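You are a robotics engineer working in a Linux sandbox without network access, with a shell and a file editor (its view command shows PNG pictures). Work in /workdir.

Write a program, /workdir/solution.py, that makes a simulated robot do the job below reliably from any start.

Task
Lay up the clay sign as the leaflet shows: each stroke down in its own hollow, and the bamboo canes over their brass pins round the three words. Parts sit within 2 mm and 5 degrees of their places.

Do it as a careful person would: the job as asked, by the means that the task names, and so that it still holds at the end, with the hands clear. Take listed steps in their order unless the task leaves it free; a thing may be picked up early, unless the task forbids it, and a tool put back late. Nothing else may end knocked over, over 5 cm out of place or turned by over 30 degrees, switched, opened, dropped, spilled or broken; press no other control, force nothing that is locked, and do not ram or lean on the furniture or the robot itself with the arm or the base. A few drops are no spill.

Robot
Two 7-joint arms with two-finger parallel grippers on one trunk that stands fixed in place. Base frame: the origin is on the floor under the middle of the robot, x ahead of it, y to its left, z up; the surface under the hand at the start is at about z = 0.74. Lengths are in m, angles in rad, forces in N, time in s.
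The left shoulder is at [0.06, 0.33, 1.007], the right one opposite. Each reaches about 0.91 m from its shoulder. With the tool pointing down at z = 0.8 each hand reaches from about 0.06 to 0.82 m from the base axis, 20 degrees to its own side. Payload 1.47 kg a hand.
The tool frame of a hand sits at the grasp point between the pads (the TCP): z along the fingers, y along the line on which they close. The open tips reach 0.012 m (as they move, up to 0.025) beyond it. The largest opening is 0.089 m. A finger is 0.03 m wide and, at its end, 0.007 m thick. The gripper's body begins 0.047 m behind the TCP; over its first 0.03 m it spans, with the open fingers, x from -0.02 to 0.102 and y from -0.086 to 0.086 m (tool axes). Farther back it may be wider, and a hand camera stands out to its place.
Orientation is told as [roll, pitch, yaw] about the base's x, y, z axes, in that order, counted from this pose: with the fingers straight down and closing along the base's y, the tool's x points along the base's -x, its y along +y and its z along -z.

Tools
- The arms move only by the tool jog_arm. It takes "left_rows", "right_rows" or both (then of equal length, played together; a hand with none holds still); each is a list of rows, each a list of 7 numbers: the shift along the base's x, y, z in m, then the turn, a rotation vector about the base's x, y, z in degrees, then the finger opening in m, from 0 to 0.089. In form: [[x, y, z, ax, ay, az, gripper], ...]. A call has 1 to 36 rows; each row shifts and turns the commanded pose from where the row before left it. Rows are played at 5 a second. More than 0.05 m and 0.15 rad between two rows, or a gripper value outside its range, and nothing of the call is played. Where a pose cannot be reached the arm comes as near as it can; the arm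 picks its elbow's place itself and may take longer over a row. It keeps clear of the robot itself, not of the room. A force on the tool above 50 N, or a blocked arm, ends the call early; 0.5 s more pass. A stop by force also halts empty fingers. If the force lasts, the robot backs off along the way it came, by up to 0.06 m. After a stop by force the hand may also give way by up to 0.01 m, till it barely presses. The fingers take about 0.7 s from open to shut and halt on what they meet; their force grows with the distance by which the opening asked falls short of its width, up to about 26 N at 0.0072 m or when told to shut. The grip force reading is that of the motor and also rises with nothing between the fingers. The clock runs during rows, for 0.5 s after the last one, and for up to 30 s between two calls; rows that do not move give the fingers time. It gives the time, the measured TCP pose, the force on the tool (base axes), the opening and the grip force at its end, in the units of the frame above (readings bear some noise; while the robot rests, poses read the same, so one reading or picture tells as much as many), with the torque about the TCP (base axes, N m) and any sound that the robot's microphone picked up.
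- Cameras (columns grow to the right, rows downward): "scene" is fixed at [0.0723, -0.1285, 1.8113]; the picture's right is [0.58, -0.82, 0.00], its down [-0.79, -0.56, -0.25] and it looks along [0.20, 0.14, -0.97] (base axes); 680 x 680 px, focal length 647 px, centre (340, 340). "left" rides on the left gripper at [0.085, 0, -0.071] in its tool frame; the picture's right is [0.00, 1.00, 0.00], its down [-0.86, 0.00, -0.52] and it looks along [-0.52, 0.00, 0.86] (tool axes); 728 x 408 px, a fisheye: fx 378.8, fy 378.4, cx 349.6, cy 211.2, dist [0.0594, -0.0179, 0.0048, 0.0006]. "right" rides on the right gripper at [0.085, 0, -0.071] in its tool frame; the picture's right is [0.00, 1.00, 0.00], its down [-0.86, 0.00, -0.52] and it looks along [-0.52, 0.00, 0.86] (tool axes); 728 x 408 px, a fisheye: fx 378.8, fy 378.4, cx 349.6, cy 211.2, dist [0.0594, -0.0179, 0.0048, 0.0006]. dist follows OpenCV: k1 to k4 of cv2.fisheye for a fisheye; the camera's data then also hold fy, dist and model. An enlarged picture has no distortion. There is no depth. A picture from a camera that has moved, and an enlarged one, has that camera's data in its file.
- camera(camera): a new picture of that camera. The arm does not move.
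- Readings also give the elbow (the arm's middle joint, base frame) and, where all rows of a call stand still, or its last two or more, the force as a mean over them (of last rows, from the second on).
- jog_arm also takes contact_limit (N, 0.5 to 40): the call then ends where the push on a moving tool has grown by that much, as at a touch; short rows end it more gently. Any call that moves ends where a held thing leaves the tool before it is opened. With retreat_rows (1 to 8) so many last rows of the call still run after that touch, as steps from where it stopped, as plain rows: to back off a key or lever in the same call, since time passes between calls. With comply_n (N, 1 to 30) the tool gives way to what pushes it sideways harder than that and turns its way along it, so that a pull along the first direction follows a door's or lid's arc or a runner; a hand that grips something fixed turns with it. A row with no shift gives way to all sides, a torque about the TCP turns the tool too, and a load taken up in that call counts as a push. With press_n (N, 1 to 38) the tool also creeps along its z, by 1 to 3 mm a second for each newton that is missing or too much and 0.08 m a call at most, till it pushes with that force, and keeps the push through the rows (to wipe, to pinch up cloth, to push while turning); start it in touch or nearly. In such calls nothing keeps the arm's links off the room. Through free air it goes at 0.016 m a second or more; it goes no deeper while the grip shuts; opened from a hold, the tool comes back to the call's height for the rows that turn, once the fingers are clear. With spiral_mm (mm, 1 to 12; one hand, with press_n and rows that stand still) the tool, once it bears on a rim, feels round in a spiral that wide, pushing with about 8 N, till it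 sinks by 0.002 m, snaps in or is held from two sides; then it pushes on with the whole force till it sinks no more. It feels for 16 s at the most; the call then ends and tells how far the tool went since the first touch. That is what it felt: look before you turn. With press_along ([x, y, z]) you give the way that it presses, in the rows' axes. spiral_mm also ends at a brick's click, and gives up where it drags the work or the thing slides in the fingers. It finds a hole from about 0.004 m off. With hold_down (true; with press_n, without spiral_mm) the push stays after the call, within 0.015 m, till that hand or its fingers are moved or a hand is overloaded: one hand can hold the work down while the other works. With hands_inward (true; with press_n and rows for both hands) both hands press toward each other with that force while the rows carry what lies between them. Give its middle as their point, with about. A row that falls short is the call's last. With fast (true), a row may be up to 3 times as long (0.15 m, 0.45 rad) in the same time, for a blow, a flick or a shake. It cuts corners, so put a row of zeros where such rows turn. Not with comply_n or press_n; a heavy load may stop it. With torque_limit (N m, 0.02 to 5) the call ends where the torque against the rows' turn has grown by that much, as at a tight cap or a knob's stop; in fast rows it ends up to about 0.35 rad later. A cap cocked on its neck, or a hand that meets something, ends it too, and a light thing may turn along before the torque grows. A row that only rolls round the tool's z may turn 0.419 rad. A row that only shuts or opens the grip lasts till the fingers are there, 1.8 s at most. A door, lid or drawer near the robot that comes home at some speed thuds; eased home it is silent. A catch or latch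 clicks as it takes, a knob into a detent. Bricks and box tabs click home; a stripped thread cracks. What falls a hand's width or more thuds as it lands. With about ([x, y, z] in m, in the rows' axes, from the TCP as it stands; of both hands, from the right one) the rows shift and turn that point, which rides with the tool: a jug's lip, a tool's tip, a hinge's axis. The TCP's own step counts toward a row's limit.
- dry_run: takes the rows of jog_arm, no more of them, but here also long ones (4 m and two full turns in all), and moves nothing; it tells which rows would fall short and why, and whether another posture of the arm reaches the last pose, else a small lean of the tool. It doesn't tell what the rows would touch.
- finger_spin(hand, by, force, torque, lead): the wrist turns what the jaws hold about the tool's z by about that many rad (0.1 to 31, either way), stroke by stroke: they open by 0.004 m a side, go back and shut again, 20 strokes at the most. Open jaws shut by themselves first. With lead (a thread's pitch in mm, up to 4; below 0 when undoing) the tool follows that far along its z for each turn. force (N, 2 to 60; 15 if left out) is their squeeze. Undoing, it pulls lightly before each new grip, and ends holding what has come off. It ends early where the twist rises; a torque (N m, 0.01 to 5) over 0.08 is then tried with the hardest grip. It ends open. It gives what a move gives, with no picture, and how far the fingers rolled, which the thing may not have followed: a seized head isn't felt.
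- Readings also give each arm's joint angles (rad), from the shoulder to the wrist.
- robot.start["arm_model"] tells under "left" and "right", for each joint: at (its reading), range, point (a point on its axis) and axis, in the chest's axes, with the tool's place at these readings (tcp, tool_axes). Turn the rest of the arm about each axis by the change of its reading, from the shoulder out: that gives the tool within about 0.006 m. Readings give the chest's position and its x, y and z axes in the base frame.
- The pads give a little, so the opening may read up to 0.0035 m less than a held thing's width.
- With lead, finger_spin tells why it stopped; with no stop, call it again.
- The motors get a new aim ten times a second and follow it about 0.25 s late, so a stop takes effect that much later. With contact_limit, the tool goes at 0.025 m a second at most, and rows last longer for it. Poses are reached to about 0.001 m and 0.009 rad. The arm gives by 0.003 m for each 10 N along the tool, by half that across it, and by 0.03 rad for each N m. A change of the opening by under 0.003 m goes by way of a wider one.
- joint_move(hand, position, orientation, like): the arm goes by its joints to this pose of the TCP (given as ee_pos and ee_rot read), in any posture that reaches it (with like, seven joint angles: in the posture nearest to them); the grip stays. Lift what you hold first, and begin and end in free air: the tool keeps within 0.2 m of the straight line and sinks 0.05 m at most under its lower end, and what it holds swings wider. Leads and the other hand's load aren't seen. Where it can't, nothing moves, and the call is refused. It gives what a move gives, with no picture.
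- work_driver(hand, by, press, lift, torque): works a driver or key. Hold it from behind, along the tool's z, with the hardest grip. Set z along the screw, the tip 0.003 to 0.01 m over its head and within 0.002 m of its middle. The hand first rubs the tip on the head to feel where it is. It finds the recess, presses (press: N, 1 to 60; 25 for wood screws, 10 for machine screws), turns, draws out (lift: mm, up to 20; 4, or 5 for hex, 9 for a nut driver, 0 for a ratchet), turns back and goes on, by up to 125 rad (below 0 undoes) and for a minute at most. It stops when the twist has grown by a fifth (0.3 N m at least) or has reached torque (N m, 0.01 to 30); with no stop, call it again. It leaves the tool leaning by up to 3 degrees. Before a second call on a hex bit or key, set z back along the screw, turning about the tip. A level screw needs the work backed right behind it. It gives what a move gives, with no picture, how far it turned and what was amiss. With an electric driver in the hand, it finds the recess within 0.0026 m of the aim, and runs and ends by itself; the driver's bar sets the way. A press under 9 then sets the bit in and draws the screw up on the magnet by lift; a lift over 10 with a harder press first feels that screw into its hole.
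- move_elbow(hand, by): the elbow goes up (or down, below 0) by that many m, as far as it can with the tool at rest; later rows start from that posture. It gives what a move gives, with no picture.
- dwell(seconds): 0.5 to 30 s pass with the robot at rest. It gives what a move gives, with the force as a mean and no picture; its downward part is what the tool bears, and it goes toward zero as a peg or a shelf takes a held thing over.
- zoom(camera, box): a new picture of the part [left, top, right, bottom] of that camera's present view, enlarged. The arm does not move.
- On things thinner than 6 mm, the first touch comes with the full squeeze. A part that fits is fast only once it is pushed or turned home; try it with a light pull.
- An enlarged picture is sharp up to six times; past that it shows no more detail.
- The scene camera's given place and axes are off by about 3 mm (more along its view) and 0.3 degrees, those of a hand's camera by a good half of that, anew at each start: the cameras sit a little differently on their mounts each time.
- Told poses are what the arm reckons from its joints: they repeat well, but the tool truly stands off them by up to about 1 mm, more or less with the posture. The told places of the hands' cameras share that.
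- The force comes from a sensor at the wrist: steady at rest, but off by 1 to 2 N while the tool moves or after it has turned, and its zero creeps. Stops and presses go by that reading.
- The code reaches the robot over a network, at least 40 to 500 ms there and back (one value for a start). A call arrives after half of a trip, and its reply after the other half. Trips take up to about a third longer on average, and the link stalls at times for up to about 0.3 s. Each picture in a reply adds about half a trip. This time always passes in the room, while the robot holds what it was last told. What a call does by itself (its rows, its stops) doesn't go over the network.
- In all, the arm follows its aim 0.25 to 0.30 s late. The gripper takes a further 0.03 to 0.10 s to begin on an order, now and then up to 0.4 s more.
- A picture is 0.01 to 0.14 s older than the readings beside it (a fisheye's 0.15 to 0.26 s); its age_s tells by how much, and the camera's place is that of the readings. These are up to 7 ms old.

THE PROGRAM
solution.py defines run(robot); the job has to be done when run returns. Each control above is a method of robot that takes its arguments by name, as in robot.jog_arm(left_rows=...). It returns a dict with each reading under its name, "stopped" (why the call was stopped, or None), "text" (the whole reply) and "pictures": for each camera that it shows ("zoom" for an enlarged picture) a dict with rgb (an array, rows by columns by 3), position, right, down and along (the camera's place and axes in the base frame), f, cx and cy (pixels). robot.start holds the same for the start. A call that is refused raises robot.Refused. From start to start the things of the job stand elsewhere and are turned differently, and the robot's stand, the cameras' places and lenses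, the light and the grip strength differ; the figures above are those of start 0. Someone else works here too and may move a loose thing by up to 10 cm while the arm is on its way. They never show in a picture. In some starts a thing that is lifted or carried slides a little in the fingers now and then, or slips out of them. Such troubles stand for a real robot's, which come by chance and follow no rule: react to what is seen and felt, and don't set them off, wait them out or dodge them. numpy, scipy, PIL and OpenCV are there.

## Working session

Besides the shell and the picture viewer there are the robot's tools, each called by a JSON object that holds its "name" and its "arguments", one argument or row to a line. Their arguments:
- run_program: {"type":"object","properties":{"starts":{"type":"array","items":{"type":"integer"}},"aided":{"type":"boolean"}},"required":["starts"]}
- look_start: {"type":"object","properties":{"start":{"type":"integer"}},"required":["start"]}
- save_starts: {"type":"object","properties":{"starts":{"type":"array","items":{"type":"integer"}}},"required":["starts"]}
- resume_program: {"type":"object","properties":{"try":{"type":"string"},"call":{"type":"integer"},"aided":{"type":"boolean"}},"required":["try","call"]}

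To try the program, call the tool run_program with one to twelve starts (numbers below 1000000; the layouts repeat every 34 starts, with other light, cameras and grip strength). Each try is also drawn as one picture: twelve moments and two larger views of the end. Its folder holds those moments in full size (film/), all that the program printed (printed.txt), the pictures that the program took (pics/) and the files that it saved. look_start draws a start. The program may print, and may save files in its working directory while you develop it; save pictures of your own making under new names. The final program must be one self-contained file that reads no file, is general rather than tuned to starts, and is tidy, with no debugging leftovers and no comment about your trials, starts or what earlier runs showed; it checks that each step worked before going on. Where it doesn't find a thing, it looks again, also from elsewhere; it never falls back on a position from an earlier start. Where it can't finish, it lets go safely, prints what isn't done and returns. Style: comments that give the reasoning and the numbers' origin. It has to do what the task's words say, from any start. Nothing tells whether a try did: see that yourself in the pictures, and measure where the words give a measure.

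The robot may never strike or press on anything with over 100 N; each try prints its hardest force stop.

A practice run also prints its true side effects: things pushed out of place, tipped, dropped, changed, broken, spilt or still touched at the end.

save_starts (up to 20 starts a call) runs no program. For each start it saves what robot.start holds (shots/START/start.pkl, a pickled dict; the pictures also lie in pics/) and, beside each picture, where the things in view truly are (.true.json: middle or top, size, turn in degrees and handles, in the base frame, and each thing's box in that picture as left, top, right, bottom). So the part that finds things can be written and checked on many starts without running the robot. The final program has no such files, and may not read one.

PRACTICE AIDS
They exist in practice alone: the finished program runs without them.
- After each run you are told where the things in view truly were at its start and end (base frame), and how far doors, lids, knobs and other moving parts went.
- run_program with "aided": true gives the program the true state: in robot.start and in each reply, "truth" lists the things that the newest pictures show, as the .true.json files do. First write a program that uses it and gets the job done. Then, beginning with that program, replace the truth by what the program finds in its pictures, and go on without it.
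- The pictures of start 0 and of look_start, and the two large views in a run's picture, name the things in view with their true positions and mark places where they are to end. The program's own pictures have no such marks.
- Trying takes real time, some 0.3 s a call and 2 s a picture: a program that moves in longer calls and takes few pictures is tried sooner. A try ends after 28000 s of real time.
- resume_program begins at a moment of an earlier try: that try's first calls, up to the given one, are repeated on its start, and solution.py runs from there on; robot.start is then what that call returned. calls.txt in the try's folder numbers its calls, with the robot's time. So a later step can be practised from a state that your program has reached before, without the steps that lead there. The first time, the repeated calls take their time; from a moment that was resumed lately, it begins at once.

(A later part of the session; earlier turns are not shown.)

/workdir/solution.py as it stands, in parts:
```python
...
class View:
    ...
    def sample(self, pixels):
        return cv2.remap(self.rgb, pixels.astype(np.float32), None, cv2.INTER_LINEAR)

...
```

{"name": "run_program", "arguments": {
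  "starts": [806006,828345,174425,434292,554030,710053,726179,343461,85397,281413,729190,170724]
}}

```text
start 806006: the program ran to its end; ended at 770 s after 428 calls; force stops 0; side effects: none; picture: runs/044_start806006/film.png
truly, at the start (base frame, m): three-square sign middle [0.525, 0.11, 0.756], turned -90.0 degrees; long straight green stroke middle [0.497, 0.518, 0.751], turned 58.0 degrees; angled green stroke middle [0.394, 0.372, 0.753], turned 75.0 degrees; short straight green stroke middle [0.55, 0.348, 0.753], turned -64.0 degrees; hooked blue stroke middle [0.316, -0.151, 0.753], turned 158.0 degrees; angled blue stroke middle [0.388, 0.521, 0.749], turned 111.0 degrees; short blue stroke middle [0.493, -0.129, 0.753], turned -7.0 degrees; curved blue stroke middle [0.575, 0.453, 0.753], turned -79.0 degrees; drop red stroke middle [0.314, -0.259, 0.753], turned 107.0 degrees; short red stroke middle [0.286, 0.478, 0.753], turned 85.0 degrees; long curved red stroke middle [0.58, -0.169, 0.753], turned -125.0 degrees; curved red stroke middle [0.399, -0.32, 0.747], turned 139.0 degrees; short bamboo cane middle [0.627, 0.408, 0.753], turned -5.0 degrees; short bamboo cane middle [0.41, 0.11, 0.753], turned -90.0 degrees; short bamboo cane middle [0.409, -0.101, 0.753], turned -91.0 degrees; short bamboo cane middle [0.456, -0.253, 0.753], turned 101.0 degrees
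truly, at the end (base frame, m): three-square sign middle [0.526, 0.11, 0.756], turned -90.0 degrees; long straight green stroke middle [0.536, 0.237, 0.76], turned 90.0 degrees; angled green stroke middle [0.514, 0.243, 0.76], turned -90.0 degrees; short straight green stroke middle [0.514, 0.201, 0.76], turned -90.0 degrees; hooked blue stroke middle [0.526, 0.115, 0.76], turned -89.0 degrees; angled blue stroke middle [0.524, 0.136, 0.76], turned -90.0 degrees; short blue stroke middle [0.548, 0.084, 0.761], turned -90.0 degrees; curved blue stroke middle [0.512, 0.081, 0.761], turned -90.0 degrees; drop red stroke middle [0.536, 0.014, 0.761], turned -90.0 degrees; short red stroke middle [0.546, -0.046, 0.761], turned -90.0 degrees; long curved red stroke middle [0.528, 0.003, 0.761], turned -90.0 degrees; curved red stroke middle [0.504, -0.041, 0.761], turned -90.0 degrees; short bamboo cane middle [0.526, 0.3, 0.76], turned 0.0 degrees; short bamboo cane middle [0.527, 0.173, 0.76], turned 0.0 degrees; short bamboo cane middle [0.526, 0.048, 0.761], turned 0.0 degrees; short bamboo cane middle [0.526, -0.079, 0.761], turned 0.0 degrees
angled blue stroke: stopped in row 15 (left hand): the held thing left the tool; the commanded pose is now the measured one; looking again
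The sign is laid up.

start 828345: the program ran to its end; ended at 597 s after 378 calls; force stops 0; side effects: none; picture: runs/044_start828345/film.png
truly, at the start (base frame, m): three-square sign middle [0.475, 0.11, 0.756], turned -90.0 degrees; long straight green stroke middle [0.466, 0.394, 0.753], turned 12.0 degrees; angled green stroke middle [0.304, 0.52, 0.751], turned -7.0 degrees; short straight green stroke middle [0.29, 0.44, 0.753], turned -40.0 degrees; hooked blue stroke middle [0.435, -0.178, 0.753], turned -155.0 degrees; angled blue stroke middle [0.57, 0.495, 0.753], turned 1.0 degrees; short blue stroke middle [0.354, -0.141, 0.753], turned 160.0 degrees; curved blue stroke middle [0.556, 0.413, 0.753], turned 173.0 degrees; drop red stroke middle [0.442, -0.247, 0.753], turned 59.0 degrees; short red stroke middle [0.406, 0.372, 0.753], turned -40.0 degrees; long curved red stroke middle [0.53, -0.169, 0.753], turned -125.0 degrees; curved red stroke middle [0.444, -0.305, 0.75], turned -84.0 degrees; short bamboo cane middle [0.36, 0.255, 0.753], turned -90.0 degrees; short bamboo cane middle [0.36, 0.11, 0.753], turned -90.0 degrees; short bamboo cane middle [0.36, -0.035, 0.753], turned -90.0 degrees; short bamboo cane middle [0.26, -0.248, 0.753], turned 68.0 degrees
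truly, at the end (base frame, m): three-square sign middle [0.477, 0.11, 0.756], turned -90.0 degrees; long straight green stroke middle [0.486, 0.236, 0.76], turned -89.0 degrees; angled green stroke middle [0.464, 0.243, 0.76], turned -89.0 degrees; short straight green stroke middle [0.464, 0.201, 0.76], turned -89.0 degrees; hooked blue stroke middle [0.476, 0.114, 0.76], turned -89.0 degrees; angled blue stroke middle [0.474, 0.136, 0.76], turned -90.0 degrees; short blue stroke middle [0.499, 0.083, 0.76], turned -90.0 degrees; curved blue stroke middle [0.462, 0.081, 0.76], turned -91.0 degrees; drop red stroke middle [0.487, 0.013, 0.76], turned -90.0 degrees; short red stroke middle [0.496, -0.047, 0.76], turned -90.0 degrees; long curved red stroke middle [0.479, 0.002, 0.76], turned -90.0 degrees; curved red stroke middle [0.453, -0.042, 0.76], turned -90.0 degrees; short bamboo cane middle [0.476, 0.299, 0.76], turned 0.0 degrees; short bamboo cane middle [0.476, 0.173, 0.76], turned 0.0 degrees; short bamboo cane middle [0.477, 0.046, 0.76], turned 0.0 degrees; short bamboo cane middle [0.477, -0.08, 0.76], turned 180.0 degrees
The sign is laid up.

start 174425: the program ran to its end; ended at 658 s after 364 calls; force stops 0; side effects: none; picture: runs/044_start174425/film.png
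truly, at the start (base frame, m): three-square sign middle [0.525, 0.11, 0.756], turned -90.0 degrees; long straight green stroke middle [0.296, 0.508, 0.753], turned 70.0 degrees; angled green stroke middle [0.517, 0.497, 0.753], turned 43.0 degrees; short straight green stroke middle [0.408, 0.34, 0.753], turned -101.0 degrees; hooked blue stroke middle [0.506, -0.28, 0.754], turned -176.0 degrees; angled blue stroke middle [0.555, 0.346, 0.753], turned 86.0 degrees; short blue stroke middle [0.533, -0.13, 0.753], turned 176.0 degrees; curved blue stroke middle [0.764, 0.389, 0.747], turned 145.0 degrees; drop red stroke middle [0.47, -0.118, 0.753], turned -51.0 degrees; short red stroke middle [0.308, 0.342, 0.753], turned -140.0 degrees; long curved red stroke middle [0.376, -0.297, 0.747], turned -67.0 degrees; curved red stroke middle [0.354, -0.16, 0.753], turned -131.0 degrees; short bamboo cane middle [0.316, 0.416, 0.753], turned 164.0 degrees; short bamboo cane middle [0.404, 0.255, 0.753], turned 105.0 degrees; short bamboo cane middle [0.416, -0.126, 0.753], turned -91.0 degrees; short bamboo cane middle [0.307, -0.205, 0.754], turned -90.0 degrees
truly, at the end (base frame, m): three-square sign middle [0.526, 0.11, 0.755], turned -90.0 degrees; long straight green stroke middle [0.535, 0.235, 0.76], turned 90.0 degrees; angled green stroke middle [0.514, 0.242, 0.76], turned -90.0 degrees; short straight green stroke middle [0.513, 0.201, 0.76], turned -90.0 degrees; hooked blue stroke middle [0.524, 0.114, 0.76], turned -89.0 degrees; angled blue stroke middle [0.523, 0.135, 0.76], turned -90.0 degrees; short blue stroke middle [0.548, 0.083, 0.76], turned -90.0 degrees; curved blue stroke middle [0.512, 0.081, 0.76], turned -90.0 degrees; drop red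 stroke middle [0.536, 0.013, 0.76], turned -90.0 degrees; short red stroke middle [0.545, -0.047, 0.76], turned -90.0 degrees; long curved red stroke middle [0.527, 0.001, 0.76], turned -90.0 degrees; curved red stroke middle [0.502, -0.042, 0.76], turned -90.0 degrees; short bamboo cane middle [0.526, -0.079, 0.76], turned 180.0 degrees; short bamboo cane middle [0.526, 0.299, 0.76], turned -180.0 degrees; short bamboo cane middle [0.526, 0.173, 0.76], turned 0.0 degrees; short bamboo cane middle [0.526, 0.047, 0.76], turned 0.0 degrees
The sign is laid up.

start 434292: the program ran to its end; ended at 746 s after 410 calls; force stops 0; side effects: none; picture: runs/044_start434292/film.png
truly, at the start (base frame, m): three-square sign middle [0.471, 0.113, 0.756], turned -89.0 degrees; long straight green stroke middle [0.444, 0.467, 0.753], turned -175.0 degrees; angled green stroke middle [0.531, 0.405, 0.753], turned -8.0 degrees; short straight green stroke middle [0.646, 0.401, 0.747], turned 74.0 degrees; hooked blue stroke middle [0.264, -0.119, 0.753], turned -93.0 degrees; angled blue stroke middle [0.449, 0.358, 0.753], turned 165.0 degrees; short blue stroke middle [0.301, -0.312, 0.747], turned 36.0 degrees; curved blue stroke middle [0.262, 0.366, 0.753], turned 18.0 degrees; drop red stroke middle [0.337, -0.121, 0.753], turned -142.0 degrees; short red stroke middle [0.387, 0.45, 0.753], turned -5.0 degrees; long curved red stroke middle [0.44, -0.335, 0.747], turned 90.0 degrees; curved red stroke middle [0.362, -0.295, 0.751], turned 90.0 degrees; short bamboo cane middle [0.28, 0.419, 0.753], turned -166.0 degrees; short bamboo cane middle [0.356, 0.112, 0.753], turned -89.0 degrees; short bamboo cane middle [0.358, -0.033, 0.753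], turned -89.0 degrees; short bamboo cane middle [0.311, -0.2, 0.753], turned -30.0 degrees
truly, at the end (base frame, m): three-square sign middle [0.472, 0.113, 0.756], turned -89.0 degrees; long straight green stroke middle [0.48, 0.24, 0.76], turned 91.0 degrees; angled green stroke middle [0.458, 0.246, 0.76], turned -89.0 degrees; short straight green stroke middle [0.458, 0.204, 0.76], turned 91.0 degrees; hooked blue stroke middle [0.471, 0.119, 0.76], turned -89.0 degrees; angled blue stroke middle [0.469, 0.139, 0.76], turned -89.0 degrees; short blue stroke middle [0.494, 0.088, 0.76], turned -89.0 degrees; curved blue stroke middle [0.459, 0.085, 0.76], turned -89.0 degrees; drop red stroke middle [0.483, 0.016, 0.761], turned -89.0 degrees; short red stroke middle [0.493, -0.043, 0.761], turned -89.0 degrees; long curved red stroke middle [0.475, 0.006, 0.761], turned -89.0 degrees; curved red stroke middle [0.451, -0.038, 0.761], turned -89.0 degrees; short bamboo cane middle [0.474, -0.076, 0.761], turned -179.0 degrees; short bamboo cane middle [0.47, 0.302, 0.76], turned 1.0 degrees; short bamboo cane middle [0.471, 0.176, 0.76], turned 1.0 degrees; short bamboo cane middle [0.472, 0.051, 0.761], turned 1.0 degrees
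The sign is laid up.

start 554030: the program ran to its end; ended at 620 s after 390 calls; force stops 0; side effects: none; picture: runs/044_start554030/film.png
truly, at the start (base frame, m): three-square sign middle [0.475, 0.11, 0.756], turned -90.0 degrees; long straight green stroke middle [0.321, 0.448, 0.753], turned -16.0 degrees; angled green stroke middle [0.594, 0.472, 0.75], turned -37.0 degrees; short straight green stroke middle [0.639, 0.384, 0.747], turned 139.0 degrees; hooked blue stroke middle [0.36, -0.166, 0.754], turned -94.0 degrees; angled blue stroke middle [0.426, 0.37, 0.753], turned 22.0 degrees; short blue stroke middle [0.468, -0.27, 0.754], turned 13.0 degrees; curved blue stroke middle [0.515, 0.42, 0.753], turned 108.0 degrees; drop red stroke middle [0.265, -0.252, 0.754], turned 124.0 degrees; short red stroke middle [0.395, 0.478, 0.753], turned 106.0 degrees; long curved red stroke middle [0.388, -0.241, 0.754], turned 41.0 degrees; curved red stroke middle [0.282, -0.309, 0.747], turned -112.0 degrees; short bamboo cane middle [0.36, 0.255, 0.753], turned -90.0 degrees; short bamboo cane middle [0.36, 0.11, 0.753], turned -90.0 degrees; short bamboo cane middle [0.36, -0.035, 0.754], turned -90.0 degrees; short bamboo cane middle [0.262, -0.166, 0.754], turned 130.0 degrees
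truly, at the end (base frame, m): three-square sign middle [0.475, 0.11, 0.756], turned -90.0 degrees; long straight green stroke middle [0.486, 0.236, 0.76], turned -90.0 degrees; angled green stroke middle [0.464, 0.244, 0.76], turned -90.0 degrees; short straight green stroke middle [0.463, 0.201, 0.76], turned 90.0 degrees; hooked blue stroke middle [0.474, 0.115, 0.76], turned -90.0 degrees; angled blue stroke middle [0.473, 0.135, 0.76], turned -91.0 degrees; short blue stroke middle [0.497, 0.084, 0.761], turned -90.0 degrees; curved blue stroke middle [0.461, 0.081, 0.761], turned -91.0 degrees; drop red stroke middle [0.486, 0.013, 0.761], turned -90.0 degrees; short red stroke middle [0.494, -0.047, 0.761], turned -91.0 degrees; long curved red stroke middle [0.477, 0.002, 0.761], turned -90.0 degrees; curved red stroke middle [0.453, -0.042, 0.761], turned -90.0 degrees; short bamboo cane middle [0.475, 0.299, 0.76], turned -180.0 degrees; short bamboo cane middle [0.476, 0.173, 0.76], turned 0.0 degrees; short bamboo cane middle [0.476, 0.047, 0.761], turned 0.0 degrees; short bamboo cane middle [0.476, -0.079, 0.761], turned 180.0 degrees
The sign is laid up.

start 710053: the program ran to its end; ended at 715 s after 431 calls; force stops 0; side effects: none; picture: runs/044_start710053/film.png
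truly, at the start (base frame, m): three-square sign middle [0.525, 0.16, 0.756], turned -90.0 degrees; long straight green stroke middle [0.646, 0.42, 0.75], turned 48.0 degrees; angled green stroke middle [0.561, 0.501, 0.753], turned -3.0 degrees; short straight green stroke middle [0.353, 0.432, 0.753], turned 163.0 degrees; hooked blue stroke middle [0.419, -0.16, 0.754], turned 74.0 degrees; angled blue stroke middle [0.304, 0.518, 0.753], turned 171.0 degrees; short blue stroke middle [0.561, -0.202, 0.754], turned -102.0 degrees; curved blue stroke middle [0.687, 0.505, 0.747], turned -81.0 degrees; drop red stroke middle [0.327, -0.15, 0.754], turned -155.0 degrees; short red stroke middle [0.294, 0.434, 0.753], turned -109.0 degrees; long curved red stroke middle [0.502, -0.117, 0.754], turned -176.0 degrees; curved red stroke middle [0.486, -0.235, 0.754], turned 88.0 degrees; short bamboo cane middle [0.41, 0.563, 0.753], turned -33.0 degrees; short bamboo cane middle [0.41, 0.16, 0.753], turned -90.0 degrees; short bamboo cane middle [0.406, -0.027, 0.754], turned -108.0 degrees; short bamboo cane middle [0.324, -0.232, 0.754], turned 69.0 degrees
truly, at the end (base frame, m): three-square sign middle [0.527, 0.159, 0.756], turned -90.0 degrees; long straight green stroke middle [0.536, 0.286, 0.76], turned -89.0 degrees; angled green stroke middle [0.514, 0.293, 0.76], turned -90.0 degrees; short straight green stroke middle [0.514, 0.251, 0.76], turned 90.0 degrees; hooked blue stroke middle [0.526, 0.164, 0.76], turned -90.0 degrees; angled blue stroke middle [0.525, 0.185, 0.76], turned -90.0 degrees; short blue stroke middle [0.549, 0.133, 0.761], turned -89.0 degrees; curved blue stroke middle [0.513, 0.131, 0.761], turned -90.0 degrees; drop red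 stroke middle [0.537, 0.062, 0.761], turned -90.0 degrees; short red stroke middle [0.547, 0.003, 0.761], turned -90.0 degrees; long curved red stroke middle [0.529, 0.051, 0.761], turned -90.0 degrees; curved red stroke middle [0.504, 0.008, 0.761], turned -90.0 degrees; short bamboo cane middle [0.528, -0.029, 0.761], turned -180.0 degrees; short bamboo cane middle [0.526, 0.349, 0.76], turned -180.0 degrees; short bamboo cane middle [0.527, 0.223, 0.76], turned 0.0 degrees; short bamboo cane middle [0.527, 0.096, 0.761], turned 0.0 degrees
curved blue stroke: it isn't where it was; looking again
long red stroke: stopped in row 3 (right hand): the held thing left the tool; the commanded pose is now the measured one; looking again
The sign is laid up.

start 726179: the program ran to its end; ended at 612 s after 387 calls; force stops 0; side effects: none; picture: runs/044_start726179/film.png
truly, at the start (base frame, m): three-square sign middle [0.475, 0.11, 0.756], turned -90.0 degrees; long straight green stroke middle [0.463, 0.464, 0.753], turned 92.0 degrees; angled green stroke middle [0.395, 0.374, 0.753], turned -104.0 degrees; short straight green stroke middle [0.531, 0.363, 0.753], turned -114.0 degrees; hooked blue stroke middle [0.438, -0.306, 0.75], turned 81.0 degrees; angled blue stroke middle [0.559, 0.474, 0.753], turned 86.0 degrees; short blue stroke middle [0.476, -0.24, 0.754], turned 82.0 degrees; curved blue stroke middle [0.267, 0.452, 0.753], turned 103.0 degrees; drop red stroke middle [0.365, -0.067, 0.754], turned -84.0 degrees; short red stroke middle [0.463, 0.415, 0.753], turned 166.0 degrees; long curved red stroke middle [0.53, -0.169, 0.754], turned -125.0 degrees; curved red stroke middle [0.353, -0.319, 0.747], turned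 -144.0 degrees; short bamboo cane middle [0.36, 0.255, 0.753], turned -90.0 degrees; short bamboo cane middle [0.36, 0.11, 0.753], turned -90.0 degrees; short bamboo cane middle [0.349, -0.131, 0.754], turned -15.0 degrees; short bamboo cane middle [0.272, -0.247, 0.754], turned 48.0 degrees
truly, at the end (base frame, m): three-square sign middle [0.476, 0.11, 0.756], turned -90.0 degrees; long straight green stroke middle [0.485, 0.236, 0.76], turned 90.0 degrees; angled green stroke middle [0.464, 0.242, 0.76], turned -90.0 degrees; short straight green stroke middle [0.463, 0.201, 0.76], turned 90.0 degrees; hooked blue stroke middle [0.474, 0.114, 0.76], turned -89.0 degrees; angled blue stroke middle [0.474, 0.136, 0.76], turned -90.0 degrees; short blue stroke middle [0.498, 0.084, 0.76], turned -90.0 degrees; curved blue stroke middle [0.461, 0.081, 0.76], turned -90.0 degrees; drop red stroke middle [0.486, 0.013, 0.76], turned -90.0 degrees; short red stroke middle [0.495, -0.047, 0.76], turned -90.0 degrees; long curved red stroke middle [0.477, 0.002, 0.76], turned -90.0 degrees; curved red stroke middle [0.453, -0.042, 0.76], turned -90.0 degrees; short bamboo cane middle [0.476, 0.299, 0.76], turned 180.0 degrees; short bamboo cane middle [0.476, 0.172, 0.76], turned 0.0 degrees; short bamboo cane middle [0.476, 0.047, 0.76], turned 0.0 degrees; short bamboo cane middle [0.476, -0.079, 0.76], turned 0.0 degrees
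The sign is laid up.

start 343461: the program ran to its end; ended at 691 s after 460 calls; force stops 0; side effects: none; picture: runs/044_start343461/film.png
truly, at the start (base frame, m): three-square sign middle [0.675, 0.11, 0.756], turned -90.0 degrees; long straight green stroke middle [0.769, 0.502, 0.753], turned 174.0 degrees; angled green stroke middle [0.555, 0.394, 0.753], turned -5.0 degrees; short straight green stroke middle [0.633, 0.476, 0.753], turned -62.0 degrees; hooked blue stroke middle [0.56, -0.166, 0.753], turned -94.0 degrees; angled blue stroke middle [0.67, 0.359, 0.753], turned -46.0 degrees; short blue stroke middle [0.52, -0.234, 0.753], turned 174.0 degrees; curved blue stroke middle [0.717, 0.509, 0.753], turned -4.0 degrees; drop red stroke middle [0.541, -0.284, 0.753], turned 24.0 degrees; short red stroke middle [0.466, 0.416, 0.753], turned -156.0 degrees; long curved red stroke middle [0.626, -0.245, 0.753], turned 89.0 degrees; curved red stroke middle [0.654, -0.179, 0.753], turned -121.0 degrees; short bamboo cane middle [0.439, 0.322, 0.753], turned 92.0 degrees; short bamboo cane middle [0.56, 0.11, 0.753], turned -90.0 degrees; short bamboo cane middle [0.56, -0.035, 0.753], turned -90.0 degrees; short bamboo cane middle [0.457, -0.205, 0.753], turned -90.0 degrees
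truly, at the end (base frame, m): three-square sign middle [0.676, 0.11, 0.756], turned -90.0 degrees; long straight green stroke middle [0.687, 0.236, 0.76], turned 90.0 degrees; angled green stroke middle [0.665, 0.243, 0.76], turned -90.0 degrees; short straight green stroke middle [0.664, 0.2, 0.76], turned -90.0 degrees; hooked blue stroke middle [0.675, 0.114, 0.76], turned -90.0 degrees; angled blue stroke middle [0.674, 0.135, 0.76], turned -91.0 degrees; short blue stroke middle [0.698, 0.083, 0.761], turned -89.0 degrees; curved blue stroke middle [0.662, 0.082, 0.761], turned -90.0 degrees; drop red stroke middle [0.687, 0.012, 0.761], turned -89.0 degrees; short red stroke middle [0.696, -0.047, 0.761], turned -90.0 degrees; long curved red stroke middle [0.678, 0.001, 0.761], turned -90.0 degrees; curved red stroke middle [0.653, -0.042, 0.761], turned -90.0 degrees; short bamboo cane middle [0.676, -0.08, 0.761], turned -180.0 degrees; short bamboo cane middle [0.677, 0.299, 0.76], turned 180.0 degrees; short bamboo cane middle [0.676, 0.172, 0.76], turned 0.0 degrees; short bamboo cane middle [0.676, 0.046, 0.761], turned 0.0 degrees
short blue stroke: it doesn't seem to lie right; looking again
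long red stroke: it doesn't seem to lie right; looking again
The sign is laid up.

start 85397: the program ran to its end; ended at 786 s after 412 calls; force stops 0; side effects: none; picture: runs/044_start85397/film.png
truly, at the start (base frame, m): three-square sign middle [0.575, 0.11, 0.756], turned -90.0 degrees; long straight green stroke middle [0.494, 0.475, 0.753], turned 20.0 degrees; angled green stroke middle [0.569, 0.366, 0.753], turned -60.0 degrees; short straight green stroke middle [0.652, 0.394, 0.753], turned -31.0 degrees; hooked blue stroke middle [0.486, -0.285, 0.753], turned 112.0 degrees; angled blue stroke middle [0.454, 0.397, 0.753], turned 43.0 degrees; short blue stroke middle [0.489, -0.221, 0.753], turned 149.0 degrees; curved blue stroke middle [0.81, 0.423, 0.747], turned -66.0 degrees; drop red stroke middle [0.604, -0.238, 0.753], turned 108.0 degrees; short red stroke middle [0.391, 0.41, 0.753], turned 104.0 degrees; long curved red stroke middle [0.63, -0.169, 0.753], turned -125.0 degrees; curved red stroke middle [0.572, -0.31, 0.747], turned 96.0 degrees; short bamboo cane middle [0.46, 0.255, 0.753], turned -90.0 degrees; short bamboo cane middle [0.46, 0.11, 0.753], turned -90.0 degrees; short bamboo cane middle [0.46, -0.035, 0.753], turned -90.0 degrees; short bamboo cane middle [0.336, -0.176, 0.753], turned 88.0 degrees
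truly, at the end (base frame, m): three-square sign middle [0.576, 0.109, 0.756], turned -90.0 degrees; long straight green stroke middle [0.585, 0.235, 0.76], turned -90.0 degrees; angled green stroke middle [0.564, 0.242, 0.76], turned -90.0 degrees; short straight green stroke middle [0.563, 0.2, 0.76], turned -90.0 degrees; hooked blue stroke middle [0.575, 0.114, 0.76], turned -90.0 degrees; angled blue stroke middle [0.574, 0.135, 0.76], turned -90.0 degrees; short blue stroke middle [0.598, 0.083, 0.76], turned -90.0 degrees; curved blue stroke middle [0.562, 0.081, 0.76], turned -90.0 degrees; drop red stroke middle [0.587, 0.013, 0.76], turned -90.0 degrees; short red stroke middle [0.596, -0.047, 0.76], turned -90.0 degrees; long curved red stroke middle [0.578, 0.002, 0.76], turned -90.0 degrees; curved red stroke middle [0.554, -0.042, 0.76], turned -90.0 degrees; short bamboo cane middle [0.576, 0.299, 0.76], turned -180.0 degrees; short bamboo cane middle [0.576, 0.172, 0.76], turned 0.0 degrees; short bamboo cane middle [0.577, 0.047, 0.76], turned 1.0 degrees; short bamboo cane middle [0.577, -0.079, 0.76], turned 180.0 degrees
angled blue stroke: it isn't where it was; looking again
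hooked blue stroke: it isn't where it was; looking again
The sign is laid up.

start 281413: the program ran to its end; ended at 774 s after 448 calls; force stops 0; side effects: none; picture: runs/044_start281413/film.png
truly, at the start (base frame, m): three-square sign middle [0.575, 0.11, 0.756], turned -90.0 degrees; long straight green stroke middle [0.556, 0.485, 0.753], turned -81.0 degrees; angled green stroke middle [0.538, 0.369, 0.753], turned 47.0 degrees; short straight green stroke middle [0.624, 0.417, 0.753], turned 95.0 degrees; hooked blue stroke middle [0.426, -0.297, 0.752], turned -74.0 degrees; angled blue stroke middle [0.393, 0.476, 0.753], turned -97.0 degrees; short blue stroke middle [0.402, -0.193, 0.753], turned 48.0 degrees; curved blue stroke middle [0.741, 0.39, 0.747], turned 66.0 degrees; drop red stroke middle [0.491, -0.216, 0.753], turned 95.0 degrees; short red stroke middle [0.389, 0.411, 0.753], turned -6.0 degrees; long curved red stroke middle [0.63, -0.169, 0.753], turned -125.0 degrees; curved red stroke middle [0.608, -0.307, 0.749], turned 38.0 degrees; short bamboo cane middle [0.321, 0.24, 0.746], turned 93.0 degrees; short bamboo cane middle [0.473, 0.269, 0.753], turned -96.0 degrees; short bamboo cane middle [0.46, -0.035, 0.753], turned -90.0 degrees; short bamboo cane middle [0.381, -0.146, 0.753], turned 176.0 degrees
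truly, at the end (base frame, m): three-square sign middle [0.577, 0.11, 0.756], turned -90.0 degrees; long straight green stroke middle [0.587, 0.236, 0.76], turned -90.0 degrees; angled green stroke middle [0.565, 0.243, 0.76], turned -90.0 degrees; short straight green stroke middle [0.565, 0.201, 0.76], turned 90.0 degrees; hooked blue stroke middle [0.577, 0.115, 0.76], turned -90.0 degrees; angled blue stroke middle [0.575, 0.136, 0.76], turned -90.0 degrees; short blue stroke middle [0.599, 0.085, 0.76], turned -90.0 degrees; curved blue stroke middle [0.563, 0.082, 0.76], turned -89.0 degrees; drop red stroke middle [0.588, 0.013, 0.76], turned -90.0 degrees; short red stroke middle [0.597, -0.046, 0.761], turned -90.0 degrees; long curved red stroke middle [0.579, 0.002, 0.761], turned -90.0 degrees; curved red stroke middle [0.555, -0.042, 0.761], turned -89.0 degrees; short bamboo cane middle [0.577, -0.079, 0.761], turned -180.0 degrees; short bamboo cane middle [0.577, 0.299, 0.76], turned -180.0 degrees; short bamboo cane middle [0.577, 0.173, 0.76], turned 0.0 degrees; short bamboo cane middle [0.577, 0.047, 0.76], turned -180.0 degrees
The sign is laid up.

start 729190: the program ran to its end; ended at 713 s after 411 calls; force stops 0; side effects: none; picture: runs/044_start729190/film.png
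truly, at the start (base frame, m): three-square sign middle [0.475, 0.11, 0.756], turned -90.0 degrees; long straight green stroke middle [0.627, 0.397, 0.747], turned -73.0 degrees; angled green stroke middle [0.606, 0.47, 0.75], turned -147.0 degrees; short straight green stroke middle [0.328, 0.415, 0.753], turned -106.0 degrees; hooked blue stroke middle [0.36, -0.166, 0.753], turned -94.0 degrees; angled blue stroke middle [0.404, 0.505, 0.754], turned -8.0 degrees; short blue stroke middle [0.394, -0.314, 0.747], turned -99.0 degrees; curved blue stroke middle [0.547, 0.39, 0.753], turned 133.0 degrees; drop red stroke middle [0.256, -0.215, 0.753], turned -31.0 degrees; short red stroke middle [0.249, 0.504, 0.753], turned 16.0 degrees; long curved red stroke middle [0.53, -0.169, 0.753], turned -125.0 degrees; curved red stroke middle [0.342, -0.315, 0.748], turned 30.0 degrees; short bamboo cane middle [0.36, 0.255, 0.753], turned -90.0 degrees; short bamboo cane middle [0.36, 0.11, 0.753], turned -90.0 degrees; short bamboo cane middle [0.288, -0.166, 0.753], turned 91.0 degrees; short bamboo cane middle [0.436, -0.246, 0.753], turned -166.0 degrees
truly, at the end (base frame, m): three-square sign middle [0.476, 0.11, 0.756], turned -90.0 degrees; long straight green stroke middle [0.485, 0.236, 0.76], turned -90.0 degrees; angled green stroke middle [0.464, 0.244, 0.76], turned -90.0 degrees; short straight green stroke middle [0.463, 0.201, 0.76], turned -90.0 degrees; hooked blue stroke middle [0.475, 0.115, 0.76], turned -90.0 degrees; angled blue stroke middle [0.474, 0.135, 0.76], turned -89.0 degrees; short blue stroke middle [0.498, 0.084, 0.76], turned -88.0 degrees; curved blue stroke middle [0.462, 0.081, 0.76], turned -90.0 degrees; drop red stroke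 middle [0.486, 0.014, 0.76], turned -89.0 degrees; short red stroke middle [0.495, -0.046, 0.761], turned -90.0 degrees; long curved red stroke middle [0.478, 0.003, 0.76], turned -90.0 degrees; curved red stroke middle [0.453, -0.041, 0.761], turned -90.0 degrees; short bamboo cane middle [0.476, 0.3, 0.76], turned 180.0 degrees; short bamboo cane middle [0.476, 0.173, 0.76], turned 0.0 degrees; short bamboo cane middle [0.475, 0.048, 0.76], turned 180.0 degrees; short bamboo cane middle [0.476, -0.079, 0.761], turned 180.0 degrees
drop red stroke: it isn't where it was; looking again
The sign is laid up.

start 170724: the program ran to its end; ended at 669 s after 410 calls; force stops 0; side effects: none; picture: runs/044_start170724/film.png
truly, at the start (base frame, m): three-square sign middle [0.471, 0.113, 0.756], turned -89.0 degrees; long straight green stroke middle [0.444, 0.467, 0.753], turned -175.0 degrees; angled green stroke middle [0.531, 0.405, 0.753], turned -8.0 degrees; short straight green stroke middle [0.646, 0.401, 0.747], turned 74.0 degrees; hooked blue stroke middle [0.264, -0.119, 0.753], turned -93.0 degrees; angled blue stroke middle [0.449, 0.358, 0.753], turned 165.0 degrees; short blue stroke middle [0.301, -0.312, 0.747], turned 36.0 degrees; curved blue stroke middle [0.262, 0.366, 0.753], turned 18.0 degrees; drop red stroke middle [0.337, -0.121, 0.753], turned -142.0 degrees; short red stroke middle [0.387, 0.45, 0.753], turned -5.0 degrees; long curved red stroke middle [0.44, -0.335, 0.747], turned 90.0 degrees; curved red stroke middle [0.362, -0.295, 0.751], turned 90.0 degrees; short bamboo cane middle [0.28, 0.419, 0.753], turned -166.0 degrees; short bamboo cane middle [0.356, 0.112, 0.753], turned -89.0 degrees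; short bamboo cane middle [0.358, -0.033, 0.753], turned -89.0 degrees; short bamboo cane middle [0.311, -0.2, 0.753], turned -30.0 degrees
truly, at the end (base frame, m): three-square sign middle [0.472, 0.113, 0.756], turned -89.0 degrees; long straight green stroke middle [0.481, 0.24, 0.76], turned -89.0 degrees; angled green stroke middle [0.459, 0.246, 0.76], turned -89.0 degrees; short straight green stroke middle [0.458, 0.205, 0.76], turned 90.0 degrees; hooked blue stroke middle [0.471, 0.119, 0.76], turned -89.0 degrees; angled blue stroke middle [0.47, 0.139, 0.76], turned -90.0 degrees; short blue stroke middle [0.495, 0.088, 0.761], turned -89.0 degrees; curved blue stroke middle [0.458, 0.084, 0.761], turned -89.0 degrees; drop red stroke middle [0.483, 0.017, 0.761], turned -89.0 degrees; short red stroke middle [0.494, -0.043, 0.761], turned -88.0 degrees; long curved red stroke middle [0.475, 0.006, 0.761], turned -89.0 degrees; curved red stroke middle [0.451, -0.039, 0.761], turned -89.0 degrees; short bamboo cane middle [0.475, -0.076, 0.761], turned -179.0 degrees; short bamboo cane middle [0.469, 0.302, 0.76], turned 0.0 degrees; short bamboo cane middle [0.472, 0.176, 0.76], turned 1.0 degrees; short bamboo cane middle [0.472, 0.05, 0.761], turned 0.0 degrees
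The sign is laid up.
```

```bash
cd /workdir/w; export OMP_NUM_THREADS=1 OPENBLAS_NUM_THREADS=1; cat fin.py; python fin.py 044; python -c "
from PIL import Image; print(Image.open('m.png').size)"
```

```text
"""Last picture of each try, redrawn as a map of the sign."""
from vk import *
ims=[]
for d in sorted(glob.glob(f'/workdir/runs/{sys.argv[1]}_start*'),key=lambda d:int(d.split('start')[-1])):
    f=sorted(x for x in glob.glob(d+'/pics/*.json') if 'true' not in x)
    for g in f[::-1]:
        j=json.load(open(g))
        if 1.02<j['position'][2]<1.045 and j.get('model')!='fisheye': break
    v=View(dict(j,rgb=cv2.imread(g[:-4]+'png')[:,:,::-1]),told_pose(j));s=search_sign(View(dict(j,rgb=v.rgb),v.pose,wood_colour(Chart(v,np.r_[v.eye[:2],.74],.3,4*MM))),np.array([.5,0,.759]),[Part(sh,h) for sh in SHAPES for h in sh.homes])
    if s is None: s=min(search_sign.fits,key=lambda f:f.misfit).pose
    xx,yy=np.meshgrid(np.linspace(-.215,.215,430),np.linspace(.088,-.088,176))
    im=np.uint8(np.clip(v.sample(v.project(carry(s,np.dstack([xx,yy,xx*0+.014]))))*1.15,0,255)).copy()
    for x,y in PINS: cv2.circle(im,(int(16*(x/MM+214.5)),int(16*(87.5-y/MM))),16*6,(255,0,255),1,cv2.LINE_AA,4)
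    cv2.putText(im,d.split('start')[-1]+('' if g==f[-1] else '*'),(2,12),0,.42,(255,255,255),1,cv2.LINE_AA);ims.append(im)
while len(ims)%3: ims.append(ims[0]*0)
cv2.imwrite('m.png',np.vstack([np.hstack(ims[i:i+3]) for i in range(0,len(ims),3)])[:,:,::-1])
(1290, 704)
```

View /workdir/w/m.png

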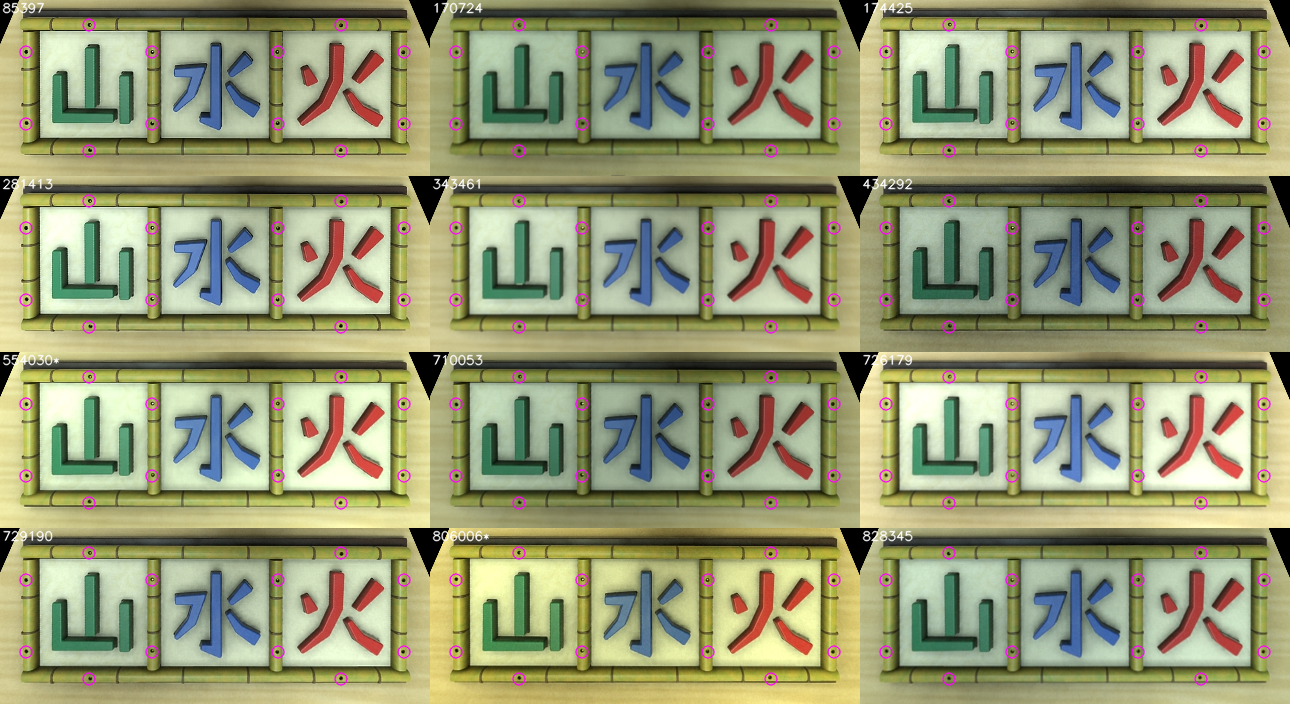

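```bash
cd /workdir/w; python -c "
import random; print(random.Random(2612).sample(range(50000,999999),12))"; cmp ../solution.py solution_v10.py
```

```text
[231981, 764588, 499983, 55669, 281391, 185096, 177083, 564919, 464269, 406286, 303726, 703034]
```

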